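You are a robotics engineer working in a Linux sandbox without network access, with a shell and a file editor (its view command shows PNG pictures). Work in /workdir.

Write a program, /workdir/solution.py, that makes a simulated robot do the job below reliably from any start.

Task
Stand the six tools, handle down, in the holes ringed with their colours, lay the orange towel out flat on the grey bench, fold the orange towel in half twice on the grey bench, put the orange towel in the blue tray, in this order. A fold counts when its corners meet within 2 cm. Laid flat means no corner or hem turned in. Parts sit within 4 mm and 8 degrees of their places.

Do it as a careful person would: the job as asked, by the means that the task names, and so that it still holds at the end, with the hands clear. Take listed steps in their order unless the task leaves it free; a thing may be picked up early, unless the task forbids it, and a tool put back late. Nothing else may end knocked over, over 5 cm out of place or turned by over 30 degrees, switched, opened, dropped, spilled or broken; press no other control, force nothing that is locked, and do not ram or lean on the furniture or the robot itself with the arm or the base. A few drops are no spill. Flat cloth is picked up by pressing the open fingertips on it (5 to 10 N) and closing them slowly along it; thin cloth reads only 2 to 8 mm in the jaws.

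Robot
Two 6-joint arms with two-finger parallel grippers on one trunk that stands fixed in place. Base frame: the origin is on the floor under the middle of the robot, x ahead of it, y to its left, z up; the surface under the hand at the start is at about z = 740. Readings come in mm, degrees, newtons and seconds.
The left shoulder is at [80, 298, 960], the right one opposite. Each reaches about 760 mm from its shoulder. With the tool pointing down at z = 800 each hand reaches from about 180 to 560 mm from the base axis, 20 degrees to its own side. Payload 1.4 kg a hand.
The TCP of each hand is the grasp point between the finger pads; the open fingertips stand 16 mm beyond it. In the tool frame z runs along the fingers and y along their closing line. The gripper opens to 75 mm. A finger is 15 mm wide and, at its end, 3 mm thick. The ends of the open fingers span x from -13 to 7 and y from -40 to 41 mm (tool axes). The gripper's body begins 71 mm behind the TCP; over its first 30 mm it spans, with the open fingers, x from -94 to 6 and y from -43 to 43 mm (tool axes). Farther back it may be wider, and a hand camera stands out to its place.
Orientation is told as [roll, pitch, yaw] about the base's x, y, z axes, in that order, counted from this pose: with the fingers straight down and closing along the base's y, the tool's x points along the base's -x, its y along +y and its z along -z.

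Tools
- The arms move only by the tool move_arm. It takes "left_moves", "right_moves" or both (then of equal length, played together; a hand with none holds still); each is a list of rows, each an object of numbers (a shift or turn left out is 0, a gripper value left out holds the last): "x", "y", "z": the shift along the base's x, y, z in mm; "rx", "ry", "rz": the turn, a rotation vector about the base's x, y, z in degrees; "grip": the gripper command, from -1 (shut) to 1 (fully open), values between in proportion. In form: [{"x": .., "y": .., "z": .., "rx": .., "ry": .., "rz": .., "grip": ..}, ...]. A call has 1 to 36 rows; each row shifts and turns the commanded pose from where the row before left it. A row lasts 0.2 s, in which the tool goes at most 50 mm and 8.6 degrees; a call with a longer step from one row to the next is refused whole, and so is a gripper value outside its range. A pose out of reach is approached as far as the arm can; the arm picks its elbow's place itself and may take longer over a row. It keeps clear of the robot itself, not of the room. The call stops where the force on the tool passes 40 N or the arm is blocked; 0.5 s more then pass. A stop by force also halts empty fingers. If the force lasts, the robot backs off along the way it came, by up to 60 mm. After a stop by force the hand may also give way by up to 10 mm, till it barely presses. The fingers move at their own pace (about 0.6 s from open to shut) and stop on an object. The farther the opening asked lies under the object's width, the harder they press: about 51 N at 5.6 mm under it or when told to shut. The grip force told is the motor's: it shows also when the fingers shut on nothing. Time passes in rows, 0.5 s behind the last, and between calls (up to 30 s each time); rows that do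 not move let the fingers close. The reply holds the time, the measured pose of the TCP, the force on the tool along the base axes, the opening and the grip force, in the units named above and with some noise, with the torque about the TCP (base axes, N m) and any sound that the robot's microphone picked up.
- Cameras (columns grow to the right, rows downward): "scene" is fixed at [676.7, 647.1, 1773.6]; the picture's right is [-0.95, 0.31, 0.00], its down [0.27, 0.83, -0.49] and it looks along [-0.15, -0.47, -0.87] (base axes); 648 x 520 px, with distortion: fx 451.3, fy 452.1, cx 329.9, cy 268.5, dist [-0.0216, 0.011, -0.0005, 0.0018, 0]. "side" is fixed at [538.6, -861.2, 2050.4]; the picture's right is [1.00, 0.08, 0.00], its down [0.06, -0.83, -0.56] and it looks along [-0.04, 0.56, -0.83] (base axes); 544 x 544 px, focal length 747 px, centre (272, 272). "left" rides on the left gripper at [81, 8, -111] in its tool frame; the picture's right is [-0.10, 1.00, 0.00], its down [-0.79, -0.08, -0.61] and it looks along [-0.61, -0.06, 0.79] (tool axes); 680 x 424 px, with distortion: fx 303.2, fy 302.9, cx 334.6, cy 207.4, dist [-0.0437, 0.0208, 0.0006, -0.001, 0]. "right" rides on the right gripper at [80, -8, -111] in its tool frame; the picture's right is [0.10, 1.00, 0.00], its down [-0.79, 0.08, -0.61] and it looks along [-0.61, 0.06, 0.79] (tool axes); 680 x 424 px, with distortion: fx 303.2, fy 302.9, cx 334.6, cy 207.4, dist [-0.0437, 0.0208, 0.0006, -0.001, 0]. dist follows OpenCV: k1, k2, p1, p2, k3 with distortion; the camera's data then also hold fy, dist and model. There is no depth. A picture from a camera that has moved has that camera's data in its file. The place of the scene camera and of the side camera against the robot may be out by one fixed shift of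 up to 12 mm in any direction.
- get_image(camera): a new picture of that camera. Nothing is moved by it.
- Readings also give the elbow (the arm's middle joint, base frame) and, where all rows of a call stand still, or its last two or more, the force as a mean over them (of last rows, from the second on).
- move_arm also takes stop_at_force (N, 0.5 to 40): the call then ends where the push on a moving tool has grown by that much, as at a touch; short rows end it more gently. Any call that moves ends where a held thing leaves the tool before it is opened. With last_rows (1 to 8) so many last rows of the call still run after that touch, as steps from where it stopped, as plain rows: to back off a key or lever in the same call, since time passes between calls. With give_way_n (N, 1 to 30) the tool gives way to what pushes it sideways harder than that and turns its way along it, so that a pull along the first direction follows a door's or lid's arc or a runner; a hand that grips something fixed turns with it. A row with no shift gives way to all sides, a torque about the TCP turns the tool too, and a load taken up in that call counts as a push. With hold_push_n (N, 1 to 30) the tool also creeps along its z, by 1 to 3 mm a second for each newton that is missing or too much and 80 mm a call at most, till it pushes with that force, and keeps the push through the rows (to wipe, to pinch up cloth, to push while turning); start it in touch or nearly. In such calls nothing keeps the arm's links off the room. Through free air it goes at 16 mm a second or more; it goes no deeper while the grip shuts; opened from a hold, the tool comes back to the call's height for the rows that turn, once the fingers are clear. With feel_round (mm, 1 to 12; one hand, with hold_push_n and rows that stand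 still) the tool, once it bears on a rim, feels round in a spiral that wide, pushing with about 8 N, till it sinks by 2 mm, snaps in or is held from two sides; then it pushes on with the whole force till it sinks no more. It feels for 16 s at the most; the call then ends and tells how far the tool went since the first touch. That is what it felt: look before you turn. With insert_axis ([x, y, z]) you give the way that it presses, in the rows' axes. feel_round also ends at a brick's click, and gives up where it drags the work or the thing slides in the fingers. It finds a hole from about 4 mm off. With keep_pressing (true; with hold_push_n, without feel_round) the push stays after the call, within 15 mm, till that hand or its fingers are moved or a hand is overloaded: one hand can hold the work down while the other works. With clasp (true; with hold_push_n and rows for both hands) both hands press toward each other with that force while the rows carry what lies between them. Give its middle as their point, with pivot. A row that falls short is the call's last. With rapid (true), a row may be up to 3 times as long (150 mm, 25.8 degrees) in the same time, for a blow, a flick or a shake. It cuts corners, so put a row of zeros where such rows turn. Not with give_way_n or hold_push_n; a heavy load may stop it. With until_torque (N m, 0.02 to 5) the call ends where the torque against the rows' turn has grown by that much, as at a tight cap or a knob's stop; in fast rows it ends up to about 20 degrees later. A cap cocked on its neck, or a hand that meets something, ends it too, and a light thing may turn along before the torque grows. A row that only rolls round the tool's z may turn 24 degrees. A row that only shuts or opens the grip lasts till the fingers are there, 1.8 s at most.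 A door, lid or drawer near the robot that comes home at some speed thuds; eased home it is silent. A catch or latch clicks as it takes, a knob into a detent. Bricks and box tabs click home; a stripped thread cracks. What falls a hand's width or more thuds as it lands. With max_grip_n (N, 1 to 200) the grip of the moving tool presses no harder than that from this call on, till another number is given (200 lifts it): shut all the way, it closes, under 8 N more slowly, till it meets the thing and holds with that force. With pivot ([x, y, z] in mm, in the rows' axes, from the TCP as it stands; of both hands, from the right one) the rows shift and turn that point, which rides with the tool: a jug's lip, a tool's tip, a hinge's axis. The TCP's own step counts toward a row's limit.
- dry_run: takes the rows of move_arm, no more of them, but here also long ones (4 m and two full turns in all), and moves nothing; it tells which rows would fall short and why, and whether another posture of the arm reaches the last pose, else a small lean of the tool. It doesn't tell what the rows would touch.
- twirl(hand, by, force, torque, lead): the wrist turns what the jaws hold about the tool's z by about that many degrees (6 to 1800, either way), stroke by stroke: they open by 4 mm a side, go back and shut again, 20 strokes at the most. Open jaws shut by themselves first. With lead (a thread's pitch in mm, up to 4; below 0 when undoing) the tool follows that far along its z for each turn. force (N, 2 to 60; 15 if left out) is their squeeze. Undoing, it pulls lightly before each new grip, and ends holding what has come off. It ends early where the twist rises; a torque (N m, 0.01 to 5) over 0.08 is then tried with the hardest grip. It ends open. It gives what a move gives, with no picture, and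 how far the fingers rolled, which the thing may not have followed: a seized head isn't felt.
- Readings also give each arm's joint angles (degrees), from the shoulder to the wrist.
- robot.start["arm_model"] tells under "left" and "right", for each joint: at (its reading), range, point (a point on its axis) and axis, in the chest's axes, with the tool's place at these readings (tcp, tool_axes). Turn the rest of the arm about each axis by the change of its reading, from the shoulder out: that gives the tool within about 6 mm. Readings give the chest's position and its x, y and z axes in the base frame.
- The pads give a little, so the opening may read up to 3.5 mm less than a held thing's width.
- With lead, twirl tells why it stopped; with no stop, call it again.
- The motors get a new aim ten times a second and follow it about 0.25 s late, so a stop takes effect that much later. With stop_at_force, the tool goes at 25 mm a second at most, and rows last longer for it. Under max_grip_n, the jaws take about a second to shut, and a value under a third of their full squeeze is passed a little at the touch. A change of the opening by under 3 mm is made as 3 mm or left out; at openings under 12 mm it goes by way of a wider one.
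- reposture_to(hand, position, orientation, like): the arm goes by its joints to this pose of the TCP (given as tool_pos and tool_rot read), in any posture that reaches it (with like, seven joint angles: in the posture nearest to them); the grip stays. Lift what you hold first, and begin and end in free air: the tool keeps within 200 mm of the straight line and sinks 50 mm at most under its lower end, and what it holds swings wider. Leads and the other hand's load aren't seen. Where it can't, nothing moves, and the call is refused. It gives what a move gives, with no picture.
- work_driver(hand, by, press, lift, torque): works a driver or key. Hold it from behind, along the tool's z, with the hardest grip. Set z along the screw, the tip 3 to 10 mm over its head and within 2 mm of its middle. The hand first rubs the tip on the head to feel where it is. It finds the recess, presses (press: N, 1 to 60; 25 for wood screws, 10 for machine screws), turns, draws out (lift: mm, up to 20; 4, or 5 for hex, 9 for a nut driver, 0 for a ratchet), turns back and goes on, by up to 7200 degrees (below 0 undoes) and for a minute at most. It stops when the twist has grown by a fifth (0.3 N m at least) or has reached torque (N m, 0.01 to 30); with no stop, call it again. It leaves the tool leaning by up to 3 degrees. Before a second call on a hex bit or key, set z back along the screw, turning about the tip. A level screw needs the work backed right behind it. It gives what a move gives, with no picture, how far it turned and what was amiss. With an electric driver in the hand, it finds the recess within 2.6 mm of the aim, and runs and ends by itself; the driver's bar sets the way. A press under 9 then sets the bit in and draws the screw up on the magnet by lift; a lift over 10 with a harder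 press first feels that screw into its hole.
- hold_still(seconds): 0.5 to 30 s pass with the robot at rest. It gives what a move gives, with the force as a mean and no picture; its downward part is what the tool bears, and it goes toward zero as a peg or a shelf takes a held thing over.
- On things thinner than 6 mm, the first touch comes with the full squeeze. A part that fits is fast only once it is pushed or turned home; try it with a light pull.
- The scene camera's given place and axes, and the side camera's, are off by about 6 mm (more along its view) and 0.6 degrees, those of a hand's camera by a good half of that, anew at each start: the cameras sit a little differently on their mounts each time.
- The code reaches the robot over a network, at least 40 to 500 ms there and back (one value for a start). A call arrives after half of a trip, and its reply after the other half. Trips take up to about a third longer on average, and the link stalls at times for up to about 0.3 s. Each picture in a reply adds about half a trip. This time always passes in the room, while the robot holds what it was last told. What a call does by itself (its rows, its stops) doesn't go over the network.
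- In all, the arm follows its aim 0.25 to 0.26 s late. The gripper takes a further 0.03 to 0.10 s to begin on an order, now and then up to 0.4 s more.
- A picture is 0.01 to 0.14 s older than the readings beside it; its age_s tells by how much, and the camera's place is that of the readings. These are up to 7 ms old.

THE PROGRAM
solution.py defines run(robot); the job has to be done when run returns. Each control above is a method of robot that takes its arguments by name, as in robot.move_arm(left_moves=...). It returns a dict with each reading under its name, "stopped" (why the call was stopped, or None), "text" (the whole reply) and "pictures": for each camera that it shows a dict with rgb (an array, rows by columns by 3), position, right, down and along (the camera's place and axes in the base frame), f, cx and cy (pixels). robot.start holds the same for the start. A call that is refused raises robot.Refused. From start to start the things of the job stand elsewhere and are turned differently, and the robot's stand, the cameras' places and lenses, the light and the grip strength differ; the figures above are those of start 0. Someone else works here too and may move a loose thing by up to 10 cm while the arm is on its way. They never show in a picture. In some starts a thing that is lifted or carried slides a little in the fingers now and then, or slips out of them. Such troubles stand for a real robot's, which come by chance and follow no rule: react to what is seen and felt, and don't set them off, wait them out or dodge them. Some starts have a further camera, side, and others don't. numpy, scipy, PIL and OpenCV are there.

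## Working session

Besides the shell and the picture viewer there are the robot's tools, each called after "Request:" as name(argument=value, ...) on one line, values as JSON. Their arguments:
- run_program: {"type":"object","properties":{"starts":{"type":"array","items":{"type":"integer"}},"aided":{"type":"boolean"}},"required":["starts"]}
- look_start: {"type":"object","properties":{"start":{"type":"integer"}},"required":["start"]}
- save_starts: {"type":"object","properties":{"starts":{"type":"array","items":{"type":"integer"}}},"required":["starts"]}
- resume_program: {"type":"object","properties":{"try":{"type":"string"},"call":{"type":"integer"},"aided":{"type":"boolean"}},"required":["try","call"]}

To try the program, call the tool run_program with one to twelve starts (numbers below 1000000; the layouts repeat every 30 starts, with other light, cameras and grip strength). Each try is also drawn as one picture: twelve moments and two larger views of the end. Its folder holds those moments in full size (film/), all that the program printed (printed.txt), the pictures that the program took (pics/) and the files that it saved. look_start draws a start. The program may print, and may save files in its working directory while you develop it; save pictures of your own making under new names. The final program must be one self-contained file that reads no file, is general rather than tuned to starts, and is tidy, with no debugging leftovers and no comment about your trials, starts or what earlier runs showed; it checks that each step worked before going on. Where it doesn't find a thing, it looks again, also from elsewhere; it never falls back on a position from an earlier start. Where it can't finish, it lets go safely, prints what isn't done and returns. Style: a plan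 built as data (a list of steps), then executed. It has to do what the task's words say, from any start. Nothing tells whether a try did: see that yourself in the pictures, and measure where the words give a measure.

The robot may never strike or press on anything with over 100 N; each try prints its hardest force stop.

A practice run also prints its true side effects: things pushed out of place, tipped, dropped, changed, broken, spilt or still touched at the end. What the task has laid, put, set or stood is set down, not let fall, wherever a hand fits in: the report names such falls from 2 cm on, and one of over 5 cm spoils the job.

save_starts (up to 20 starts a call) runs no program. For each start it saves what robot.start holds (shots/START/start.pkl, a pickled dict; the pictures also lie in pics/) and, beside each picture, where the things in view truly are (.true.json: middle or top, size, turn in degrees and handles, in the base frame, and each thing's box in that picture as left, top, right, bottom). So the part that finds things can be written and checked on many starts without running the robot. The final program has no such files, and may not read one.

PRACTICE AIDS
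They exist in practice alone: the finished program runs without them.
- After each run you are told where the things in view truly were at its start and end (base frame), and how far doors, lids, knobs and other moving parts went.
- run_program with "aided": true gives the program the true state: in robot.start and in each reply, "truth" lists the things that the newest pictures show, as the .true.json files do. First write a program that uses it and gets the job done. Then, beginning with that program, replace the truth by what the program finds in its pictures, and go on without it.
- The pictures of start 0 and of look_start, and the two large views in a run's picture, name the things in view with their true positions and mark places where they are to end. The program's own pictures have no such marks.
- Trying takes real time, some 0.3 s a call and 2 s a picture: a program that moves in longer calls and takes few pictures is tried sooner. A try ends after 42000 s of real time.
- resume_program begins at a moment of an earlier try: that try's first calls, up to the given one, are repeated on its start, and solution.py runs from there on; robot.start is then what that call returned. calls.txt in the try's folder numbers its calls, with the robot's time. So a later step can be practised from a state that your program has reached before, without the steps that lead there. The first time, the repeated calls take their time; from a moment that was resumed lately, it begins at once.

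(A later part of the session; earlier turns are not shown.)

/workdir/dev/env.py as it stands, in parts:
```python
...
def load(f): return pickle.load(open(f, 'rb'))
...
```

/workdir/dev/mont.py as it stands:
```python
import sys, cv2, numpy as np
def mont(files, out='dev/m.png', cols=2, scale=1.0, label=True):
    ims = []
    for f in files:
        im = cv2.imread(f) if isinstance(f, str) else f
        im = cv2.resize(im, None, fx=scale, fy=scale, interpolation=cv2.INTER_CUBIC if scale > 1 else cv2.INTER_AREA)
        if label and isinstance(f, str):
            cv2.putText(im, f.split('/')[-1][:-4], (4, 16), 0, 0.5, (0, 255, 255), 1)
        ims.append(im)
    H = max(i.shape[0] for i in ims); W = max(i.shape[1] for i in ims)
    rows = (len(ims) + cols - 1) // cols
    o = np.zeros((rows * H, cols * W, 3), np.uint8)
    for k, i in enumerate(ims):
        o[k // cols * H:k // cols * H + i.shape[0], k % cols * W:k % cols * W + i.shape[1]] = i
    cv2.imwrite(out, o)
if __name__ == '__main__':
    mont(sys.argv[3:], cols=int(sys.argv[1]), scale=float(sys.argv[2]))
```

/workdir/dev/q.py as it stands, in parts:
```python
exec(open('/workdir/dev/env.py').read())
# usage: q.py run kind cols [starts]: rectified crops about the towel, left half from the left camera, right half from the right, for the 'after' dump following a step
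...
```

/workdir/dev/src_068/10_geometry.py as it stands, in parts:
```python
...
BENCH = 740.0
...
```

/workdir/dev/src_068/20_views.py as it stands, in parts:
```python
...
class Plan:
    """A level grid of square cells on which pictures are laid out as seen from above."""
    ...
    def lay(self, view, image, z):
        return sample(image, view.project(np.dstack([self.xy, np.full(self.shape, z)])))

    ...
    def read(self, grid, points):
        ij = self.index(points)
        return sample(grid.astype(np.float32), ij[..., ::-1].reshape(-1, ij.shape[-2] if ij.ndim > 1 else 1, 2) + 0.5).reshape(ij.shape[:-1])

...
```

View /workdir/dev/m.png

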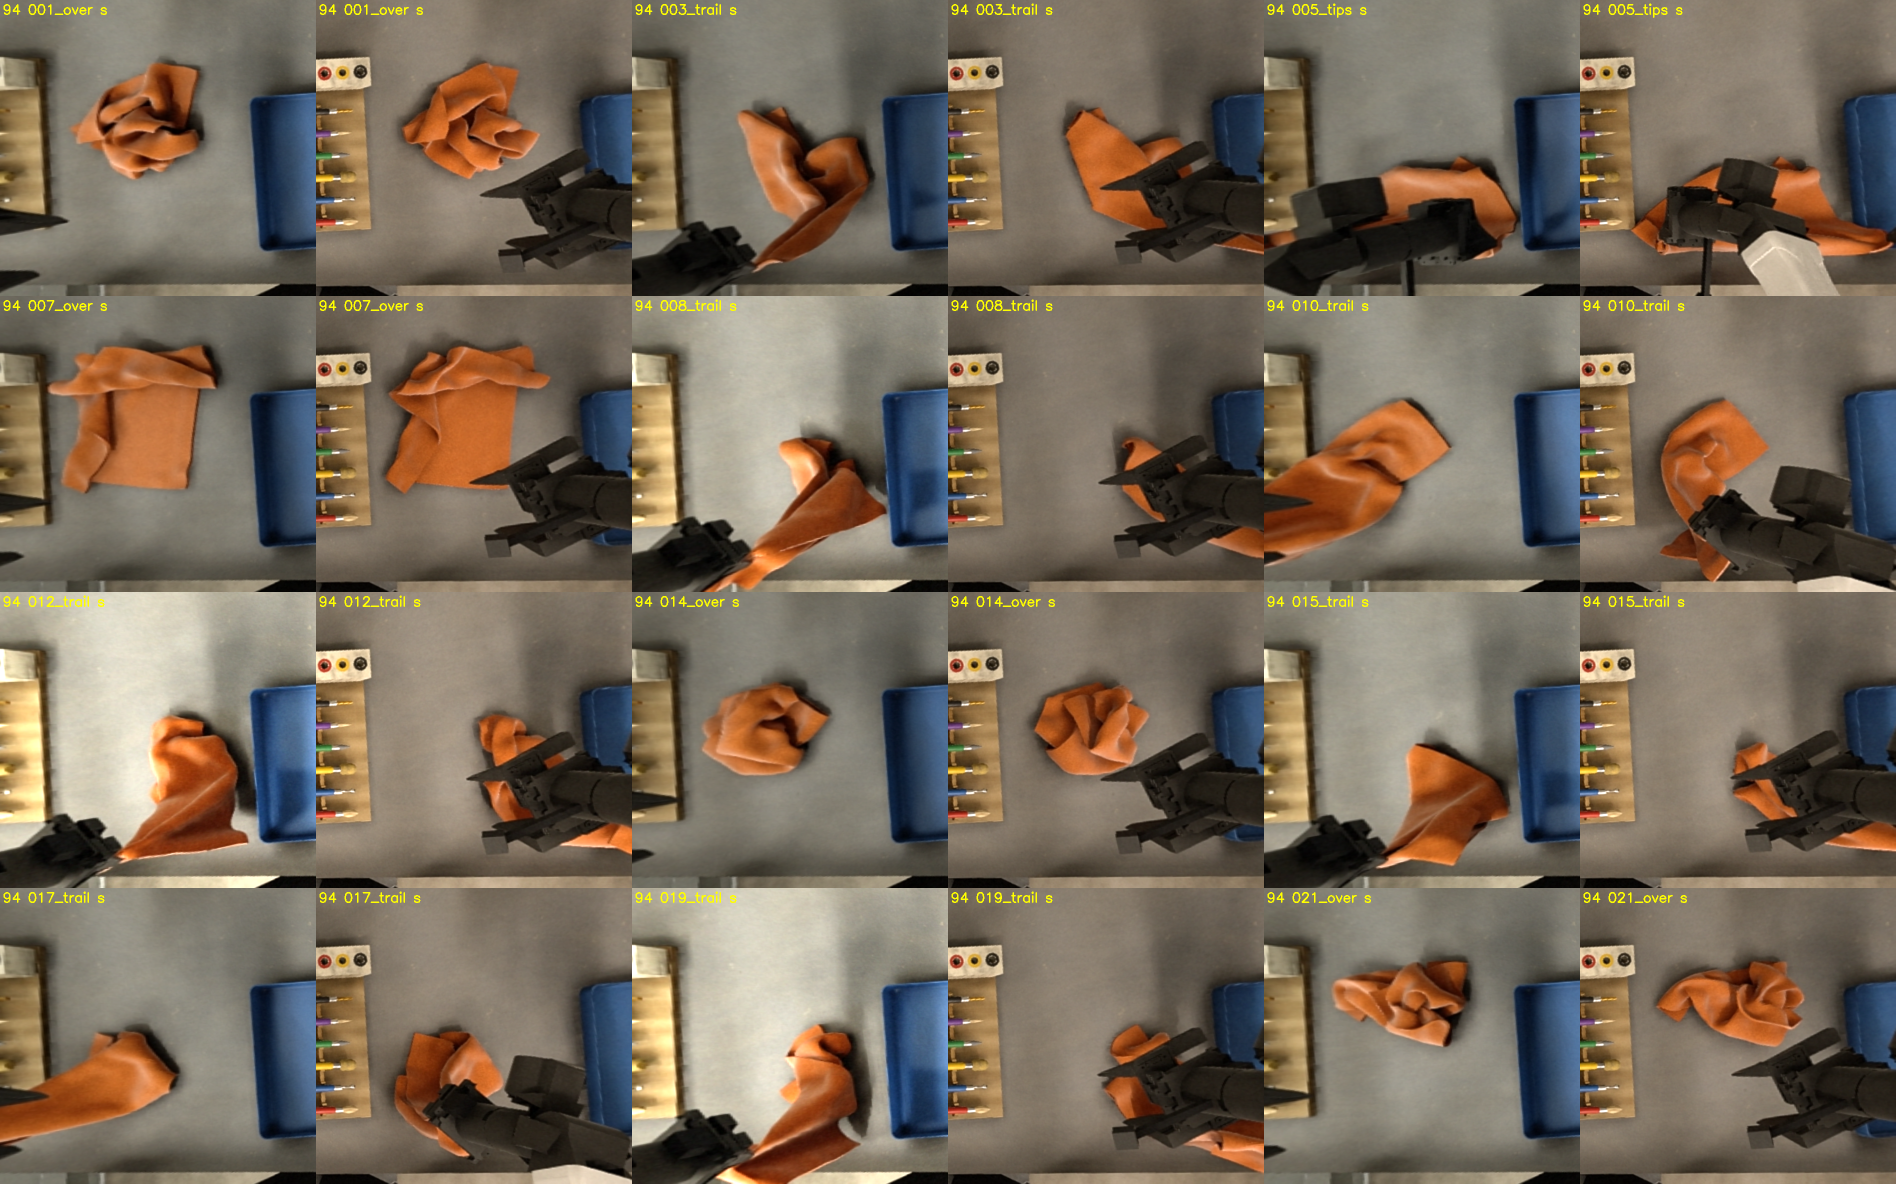

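```bash
cd /workdir; for s in 95 105; do grep -B6 -A4 "TROUBLE the towel is not in" runs/068_start$s/log.txt | cut -c1-250; echo; done; grep -A6 "REPLY" runs/068_start95/log.txt | cut -c1-400 | head -12
```

```text
 116.8 #59    travel 70 0 143.58 161.58
 121.8 #63   trail [ 270.1 -223.4  930.9] [528.  88. 740.] -137.6 0.8 404.32 | [[535,93,743],[416,-139,743],[273,-219,938],[335,-160,745]] 0.48
 121.8 #63    travel 70 0 6.19 24.19
 126.3 #65   tip left [528.  88. 740.] -137.6 0.8 seen [538.  80. 740.] -150.23 0.09 | [[535,93,743],[416,-139,743],[272,-220,937],[335,-160,745]] 0.48
 133.6 #70   low [ 4.  -0.1  7.2] [1.6 0.1 4.4]
 136.9 #71   shut [ 5.5 -0.7  6.1] [ 4.8 -2.4  5.3] 0.7 | [[540,103,755],[417,-135,743],[272,-220,937],[335,-159,745]] 0.48
 136.9 #71 TROUBLE the towel is not in the left hand | [[540,103,755],[417,-135,743],[272,-220,937],[335,-159,745]] 0.48
 136.9 #71    travel 200 0 -1.15 9.57
 138.8 #72   REPLY {'stopped': 'stopped in row 5 (left hand): the held thing left the tool; the commanded pose is now the measured one'}
 138.8 #72 TROUBLE put down an arm does not get through
 143.0 #74    travel 70 0 0.44 18.44
--
 528.2 #274    travel 70 0 134.01 152.01
 533.0 #278   trail [267.4 109.4 931.8] [440. -42. 740.] 148.39 0.8 229.6 | [[453,-22,743],[310,149,799],[352,132,747],[270,-1,750]] 0.22
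 533.0 #278    travel 70 0 31.19 49.19
 537.8 #280   tip right [440. -42. 740.] 148.39 0.8 seen [452. -34. 740.] 164.77 0.08 | [[453,-22,743],[310,149,799],[352,132,747],[270,-1,750]] 0.22
 544.6 #285   low [ 4.6  3.7 12. ] [ 3.1  2.2 -0.5]
 548.0 #286   shut [2.3 5.5 0.6] [4.2 2.3 3. ] 0.0 | [[446,-22,743],[309,150,798],[352,132,747],[270,-1,750]] 0.22
 548.0 #286 TROUBLE the towel is not in the right hand | [[446,-22,743],[309,150,798],[352,132,747],[270,-1,750]] 0.22
 548.0 #286    travel 70 0 13.24 31.24
 552.6 #287    carry {'l': '49/0/13/131 49/8/11/142 49/0/11/120 49/0/24/67'}
 558.5 #289    carry {'l': '49/9/23/120'}
 560.5 #290    travel 70 0 93.35 111.35

 371.3 #186    travel 70 0 142.68 160.68
 376.2 #190   trail [ 270.5 -168.8  929.1] [370. -38. 740.] -137.32 0.8 164.38 | [[387,-32,743],[296,-236,792],[320,-135,743],[289,-64,746]] 0.2
 376.2 #190    travel 70 0 0.0 8.5
 381.5 #192   tip left [370. -38. 740.] -137.32 0.8 seen [376. -34. 740.] -138.63 0.3 | [[387,-32,743],[296,-236,791],[320,-135,743],[289,-64,746]] 0.2
 387.6 #196   low [ 0.5 -0.2 17.4] [ 0.5 -1.1  5.4]
 391.1 #197   shut [-2.9 -3.4 13.3] [-0.3 -0.4  9.9] 0.0 | [[400,-13,743],[301,-219,785],[302,-111,743],[301,-56,746]] 0.2
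 391.1 #197 TROUBLE the towel is not in the left hand | [[400,-13,743],[301,-219,785],[302,-111,743],[301,-56,746]] 0.2
 391.1 #197    travel 70 50 21.28 39.28
 395.8 #198    carry {'r': '-49/2/24/161 -49/2/12/162 -49/1/28/146 -49/0/34/67'}
 402.1 #200    carry {'r': '-49/0/21/160'}
 404.1 #201    travel 70 0 107.67 125.67

 138.8 #72   REPLY {'stopped': 'stopped in row 5 (left hand): the held thing left the tool; the commanded pose is now the measured one'}
 138.8 #72 TROUBLE put down an arm does not get through
 143.0 #74    travel 70 0 0.44 18.44
 148.9 #79    tray rs [ 376.3 -376.8] -0.8 [240. 208. 240. 128.] 0.83
 148.9 #79 workplace [245.  -56.7] 120.33 -254.43
 148.9 #79   slab [[151, -190], [308, -362], [620, 46], [479, 116]] [515. 232. 449. 158.] 0.57 lack [ 5.8 95.1 97.8  7.7] creased 10552.0 | [[533,111,747],[417,-137,743],[191,-231,743],[336,-159,743]] 0.56
 148.9 #79 UNFLAT open 0.56 top 774.0 pairs [274. 484. 334. 245.  84. 162.] by height [[0, 0, 743], [-226, -94, 743], [-81, -22, 743], [116, 248, 747]] tray ([375.0, -375.0, 755.0], -90.0)
```

```bash
cd /workdir; cat > /tmp/k.py <<'EOF'
exec(open('/workdir/dev/env.py').read())
ims=[]
fs=sorted(glob.glob('/workdir/runs/068_start97/d*.pkl'))
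for f in fs:
    for v in load(f):
        if v.name=='scene':
            plan=Plan((170,-60),(640,380),1.2)
            im=np.ascontiguousarray(plan.lay(v,v.rgb[...,::-1].copy(),BENCH+25)[::-1,::-1])
            cv2.putText(im,os.path.basename(f)[1:-4],(5,22),0,0.8,(0,255,255),2); ims.append(im)
mont(ims[:10],'/workdir/dev/m.png',5,1)
EOF
python3 /tmp/k.py
```

```text
(no output)
```

View /workdir/dev/m.png

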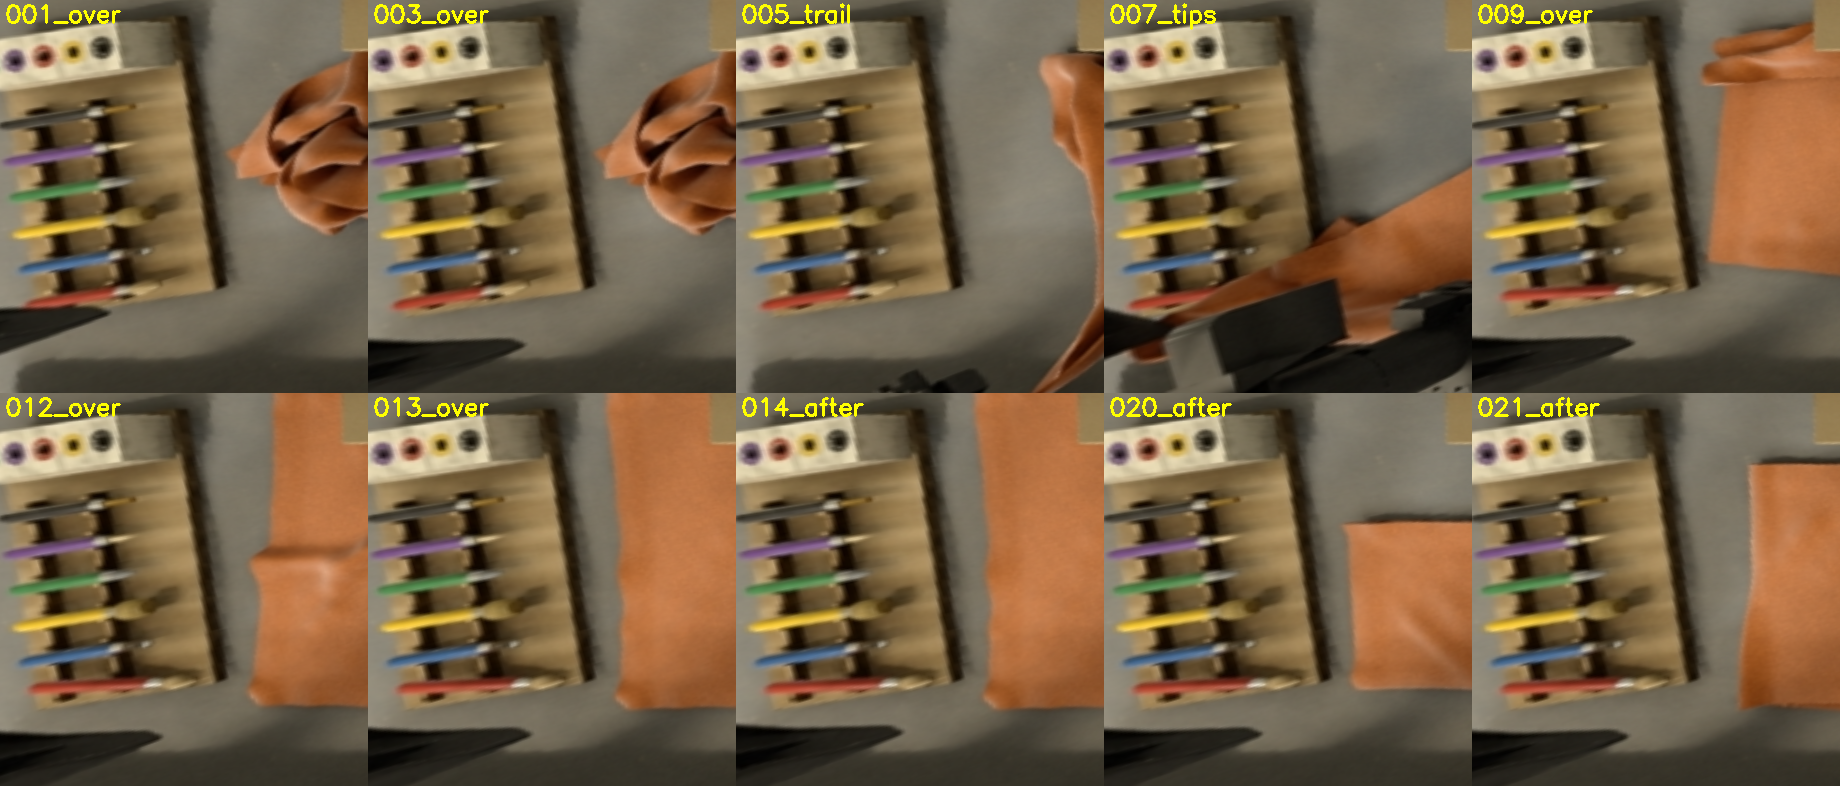

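```bash
cd /workdir; ls dev dev/src; wc -l dev/src/*; cat dev/src/10_geometry.py dev/src/20_views.py
```

```text
dev:
G.pkl
a1.py
a2.py
a3.py
a4.py
a5.py
a6.py
a7.py
a8.py
a9.py
b1.py
b2.py
b3.py
b4.py
b5.py
b6.py
b7.py
b8.py
build.sh
c1.py
c2.py
c3.py
c4.py
c5.py
chain.py
chain2.py
chain3.py
chain4.py
chain5.py
chain6.py
chain7.py
crop.py
d1.py
d2.py
devlib.py
e1.py
ed.py
env.py
f1.py
f2.py
fits.pkl
fp.py
g1.py
h.py
h1.py
h2.py
k1.py
k2.py
kin0.py
last.sh
lay.py
layouts.py
m.png
m1.png
m2.png
mont.py
p1.py
p2.py
p3.py
p4.py
p5.py
pick.py
q.py
r1.py
r2.py
s.py
s2.py
show.py
src
src_048
src_049
src_050
src_051
src_052
src_056
src_056pre
src_057
src_068
t1.py
t10.py
t11.py
t2.py
t3.py
t4.py
t5.py
t6.py
t7.py
t8.py
t9.py
top.py
v.py
vis0.py
z.py
z2.py
z3.py

dev/src:
10_geometry.py
20_views.py
30_board.py
40_arms.py
50_survey.py
60_tools.py
65_reach.py
68_finding.py
70_cloth.py
72_tray.py
74_flatten.py
76_fold.py
90_plan.py
   154 dev/src/10_geometry.py
   118 dev/src/20_views.py
   206 dev/src/30_board.py
   261 dev/src/40_arms.py
   287 dev/src/50_survey.py
   361 dev/src/60_tools.py
   122 dev/src/65_reach.py
   251 dev/src/68_finding.py
   148 dev/src/70_cloth.py
    99 dev/src/72_tray.py
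   201 dev/src/74_flatten.py
   227 dev/src/76_fold.py
    52 dev/src/90_plan.py
  2487 total
import re
from collections import namedtuple
from functools import lru_cache, partial

import cv2
import numpy as np
from scipy.ndimage import gaussian_filter1d
from scipy.optimize import least_squares, linear_sum_assignment
from scipy.spatial.distance import cdist
from scipy.spatial.transform import Rotation

# Lengths are in mm and angles in degrees.

BENCH = 740.0
UP = np.array([0.0, 0.0, 1.0])


class Failure(Exception):
    """A step could not be done."""


# ---------------------------------------------------------------- geometry

def unit(v):
    v = np.asarray(v, float)
    return v / (np.linalg.norm(v, axis=-1, keepdims=True) + 1e-12)


def length(v):
    return np.linalg.norm(v, axis=-1)


def turn(vector):
    return cv2.Rodrigues(np.radians(np.asarray(vector, float)))[0]


def turn_of(R):
    return Rotation.from_matrix(R).as_rotvec(degrees=True)


def rx(a):
    return turn([a, 0, 0])


def ry(a):
    return turn([0, a, 0])


def rz(a):
    return turn([0, 0, a])


def heading(v):
    return np.degrees(np.arctan2(v[1], v[0]))


def along(a):
    return np.array([np.cos(np.radians(a)), np.sin(np.radians(a)), 0.0])


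def wrap(a, period=360.0):
    return (a + period / 2) % period - period / 2


def at_height(p, z):
    return np.array([p[0], p[1], z], float)


def hand_axes(yaw, lean=0.0, roll=0.0):
    """Tool axes with the fingers down, leaning toward the heading yaw and rolled to its left."""
    return rz(yaw) @ rx(roll) @ ry(180 - lean)


def nudged(pose, x):
    """A pose shifted by x[:3] and turned about its own origin by x[3:6]."""
    return pose[0] + x[:3], turn(x[3:6]) @ pose[1]


def chain(a, b):
    """The pose b, given in the frame a, as seen from outside that frame."""
    return a[0] + a[1] @ b[0], a[1] @ b[1]


def undo(pose):
    return -pose[1].T @ pose[0], pose[1].T


def shifted(pose, shift):
    return pose[0] + shift, pose[1]


def raised(pose, height):
    return shifted(pose, height * UP)


def swing_onto(a, b):
    """The least turn that takes the direction a to b."""
    return turn(unit(np.cross(a, b)) * np.degrees(np.arctan2(length(np.cross(a, b)), np.dot(a, b))))


# ---------------------------------------------------------------- arm kinematics
# Joints, counted alike on both sides: swing, shoulder, elbow, wrist pitch, wrist yaw, wrist roll.

SIDES = {'left': 1, 'right': -1}
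UPPER_ARM, FOREARM, WRIST_LINK, SHOULDER_OUT, ELBOW_BEND = 264.0, 252.2, 74.0, 20.0, 13.76
WRIST_TO_TCP = np.array([43.97, 0.0, 166.3])


def arm_base(side):
    return np.array([60.0, 300.0 * side, 960.0])


def arm_chain(side, q):
    """Shoulder, elbow, wrist pitch joint, wrist centre, and the tool's axes."""
    pitch = q[1] + q[2] + q[3]
    a = np.radians([90, q[1], q[1] + q[2] - ELBOW_BEND, pitch])
    links = np.array([SHOULDER_OUT, UPPER_ARM, FOREARM, WRIST_LINK])
    points = arm_base(side) + np.outer(np.cumsum(links * np.sin(a)), along(q[0])) + np.outer(np.cumsum(links * np.cos(a)), UP)
    return points, rz(q[0]) @ ry(pitch) @ rx(q[4]) @ rz(q[5])


def forward(side, q):
    points, R = arm_chain(side, q)
    return points[3] + R @ WRIST_TO_TCP, R


def inverse(side, p, R):
    w = p - R @ WRIST_TO_TCP - arm_base(side)
    swing = heading(w)
    M = rz(-swing) @ R
    pitch = np.degrees(np.arctan2(M[0, 2], M[2, 2])) % 360
    yaw = np.degrees(np.arcsin(np.clip(-M[1, 2], -1, 1)))
    roll = np.degrees(np.arctan2(M[1, 0], M[1, 1]))
    out = np.hypot(w[0], w[1]) - SHOULDER_OUT - WRIST_LINK * np.sin(np.radians(pitch))
    up = w[2] - WRIST_LINK * np.cos(np.radians(pitch))
    bend = np.arccos(np.clip((out ** 2 + up ** 2 - UPPER_ARM ** 2 - FOREARM ** 2) / (2 * UPPER_ARM * FOREARM), -1, 1))
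    shoulder = np.degrees(np.arctan2(out, up) - np.arctan2(FOREARM * np.sin(bend), UPPER_ARM + FOREARM * np.cos(bend)))
    elbow = np.degrees(bend) + ELBOW_BEND
    return np.array([swing, shoulder, elbow, pitch - shoulder - elbow, yaw, roll])


def slack(q):
    """Degrees left to the nearest joint limit, or to a nearly stretched elbow."""
    return min(q[1] + 60, 112 - q[1], q[2] - 24, 170 - q[2], 88 - abs(q[3]), 88 - abs(q[4]), 118 - abs(q[5]))


def jacobian(side, q):
    """Shift (mm) and turn (degrees) of the tool for one degree at each joint."""
    points, R = arm_chain(side, q)
    tcp = points[3] + R @ WRIST_TO_TCP
    across = along(q[0] + 90)
    axes = np.array([UP, across, across, across, R @ rz(-q[5])[:, 0], R[:, 2]])
    pivots = np.array([arm_base(side), *points, points[3]])
    return np.vstack([np.radians(np.cross(axes, tcp - pivots)).T, axes.T])


# ---------------------------------------------------------------- pictures

def camera_pose(picture):
    u, _, v = np.linalg.svd(np.column_stack([picture['right'], picture['down'], picture['along']]))
    return np.array(picture['position'], float), u @ v


def sample(image, uv):
    """Image values at pixel places; whole numbers are the pixels' corners."""
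    uv = np.clip(uv, -1e4, 1e4).astype(np.float32) - 0.5
    return cv2.remap(image, uv[..., 0], uv[..., 1], cv2.INTER_LINEAR)


class View:
    """A picture, with the best known pose of its camera."""

    def __init__(self, name, picture, pose):
        self.name, self.rgb, self.pose = name, picture['rgb'], pose
        self.focal = np.array([picture['f'], picture.get('fy', picture['f'])])
        self.centre = np.array([picture['cx'], picture['cy']])
        self.dist = np.array(picture.get('dist', np.zeros(5)), float)
        self.lab = cv2.cvtColor(self.rgb.astype(np.float32) / 255, cv2.COLOR_RGB2Lab)
        self.free = np.ones(self.rgb.shape[:2], np.float32)

    def project(self, points, pose=None):
        C, R = pose or self.pose
        local = (np.asarray(points, float) - C) @ R
        depth = np.maximum(local[..., 2], 1e-3)
        x, y = local[..., 0] / depth, local[..., 1] / depth
        k1, k2, p1, p2, k3 = self.dist
        r2 = np.minimum(x * x + y * y, 4)
        s = 1 + r2 * (k1 + r2 * (k2 + r2 * k3))
        bent = np.stack([x * s + 2 * p1 * x * y + p2 * (r2 + 2 * x * x), y * s + p1 * (r2 + 2 * y * y) + 2 * p2 * x * y], -1)
        return bent * self.focal + self.centre

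    def rays(self, uv):
        uv = np.asarray(uv, float)
        xy = cv2.undistortPoints(((uv - self.centre) / self.focal).reshape(-1, 1, 2), np.eye(3), self.dist).reshape(uv.shape)
        return unit(np.concatenate([xy, np.ones_like(xy[..., :1])], -1)) @ self.pose[1].T

    def on_level(self, uv, z):
        d = self.rays(uv)
        return self.pose[0] + d * (z - self.pose[0][2]) / np.minimum(d[..., 2:], -1e-3)

    def covered_by(self, parts):
        """The pixels in which these convex parts show."""
        mask = np.zeros(self.free.shape, np.uint8)
        for part in parts:
            if ((part - self.pose[0]) @ self.pose[1][:, 2]).min() > 5:
                cv2.fillConvexPoly(mask, cv2.convexHull(np.round(np.clip(self.project(part), -4000, 4000)).astype(np.int32)), 1)
        return mask > 0

    def hide(self, parts):
        """Marks what lies behind these convex parts as not to be read."""
        self.free[self.covered_by(parts)] = 0

    def sees(self, points, pose=None):
        return sample(self.free, self.project(points, pose)[None])[0] > 0.99

    def edges(self, points, tangents, reach, pose=None, signs=None):
        """Seeks the picture's edge across each model edge; signs give the expected Lab step along the normal."""
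        uv = self.project(points, pose)
        tangent = unit(self.project(points + 0.5 * tangents, pose) - uv)
        normal = tangent[:, ::-1] * [1, -1]
        s = np.arange(-reach - 2, reach + 2.01, 0.5)
        lines = uv[:, None] + s[:, None] * normal[:, None]
        profile = sum(sample(self.lab, lines + k * tangent[:, None]) for k in (-1, 0, 1)) / 3
        slope = 2 * gaussian_filter1d(profile, 1.4, axis=1, order=1)
        strength = length(slope * [0.6, 1, 1]) if signs is None else np.einsum('nsc,nc->ns', slope, signs)
        usable = sample(self.free, lines) > 0.99
        usable[:, 3:-3] &= usable[:, :-6] & usable[:, 6:]
        peaks = (strength[:, 1:-1] >= strength[:, :-2]) & (strength[:, 1:-1] >= strength[:, 2:]) & usable[:, 1:-1]
        merit = np.where(peaks, strength[:, 1:-1] * np.exp(-0.5 * (s[1:-1] / reach) ** 2), 0)[:, 3:-3]
        i, k = np.arange(len(uv)), merit.argmax(1) + 4
        a, b, c = strength[i, k - 1], strength[i, k], strength[i, k + 1]
        shift = s[k] + 0.25 * (a - c) / np.minimum(a - 2 * b + c, -1e-6)
        found = (merit.max(1) > 0) & (b > 1.5) & usable[:, len(s) // 2]
        return uv + shift[:, None] * normal, normal, found


class Plan:
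    """A level grid of square cells on which pictures are laid out as seen from above."""

    def __init__(self, low, high, cell):
        self.low, self.cell = np.array(low[:2], float), cell
        self.shape = tuple(np.ceil((np.array(high[:2]) - self.low) / cell).astype(int) + 1)
        self.xy = self.low + cell * np.stack(np.indices(self.shape), -1)

    def lay(self, view, image, z):
        return sample(image, view.project(np.dstack([self.xy, np.full(self.shape, z)])))

    def index(self, points):
        return (np.asarray(points, float)[..., :2] - self.low) / self.cell

    def read(self, grid, points):
        ij = self.index(points)
        return sample(grid.astype(np.float32), ij[..., ::-1].reshape(-1, ij.shape[-2] if ij.ndim > 1 else 1, 2) + 0.5).reshape(ij.shape[:-1])

    def fill(self, polygon):
        grid = np.zeros(self.shape, np.uint8)
        cv2.fillPoly(grid, [np.round(self.index(polygon)[:, ::-1] * 16).astype(np.int32)], 1, shift=4)
        return grid > 0


# Hue, its tolerance, and the least saturation of each colour.
HUES = {'red': (2, 10, 0.45), 'yellow': (47, 8, 0.62), 'green': (135, 40, 0.3), 'blue': (212, 22, 0.35),
        'purple': (275, 32, 0.28), 'orange': (20, 11, 0.5)}


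def colour_mask(view, colour):
    hsv = cv2.cvtColor(cv2.GaussianBlur(view.rgb, (0, 0), 0.7).astype(np.float32) / 255, cv2.COLOR_RGB2HSV)
    if colour == 'black':
        level = np.percentile(hsv[..., 2], 70)
        return (hsv[..., 2] < 0.42 * level) * (hsv[..., 1] * hsv[..., 2] < 0.09) * view.free
    hue, tolerance, saturation = HUES[colour]
    return ((abs(wrap(hsv[..., 0] - hue)) < tolerance) & (hsv[..., 1] > saturation) & (hsv[..., 2] > 0.1)) * view.free
```

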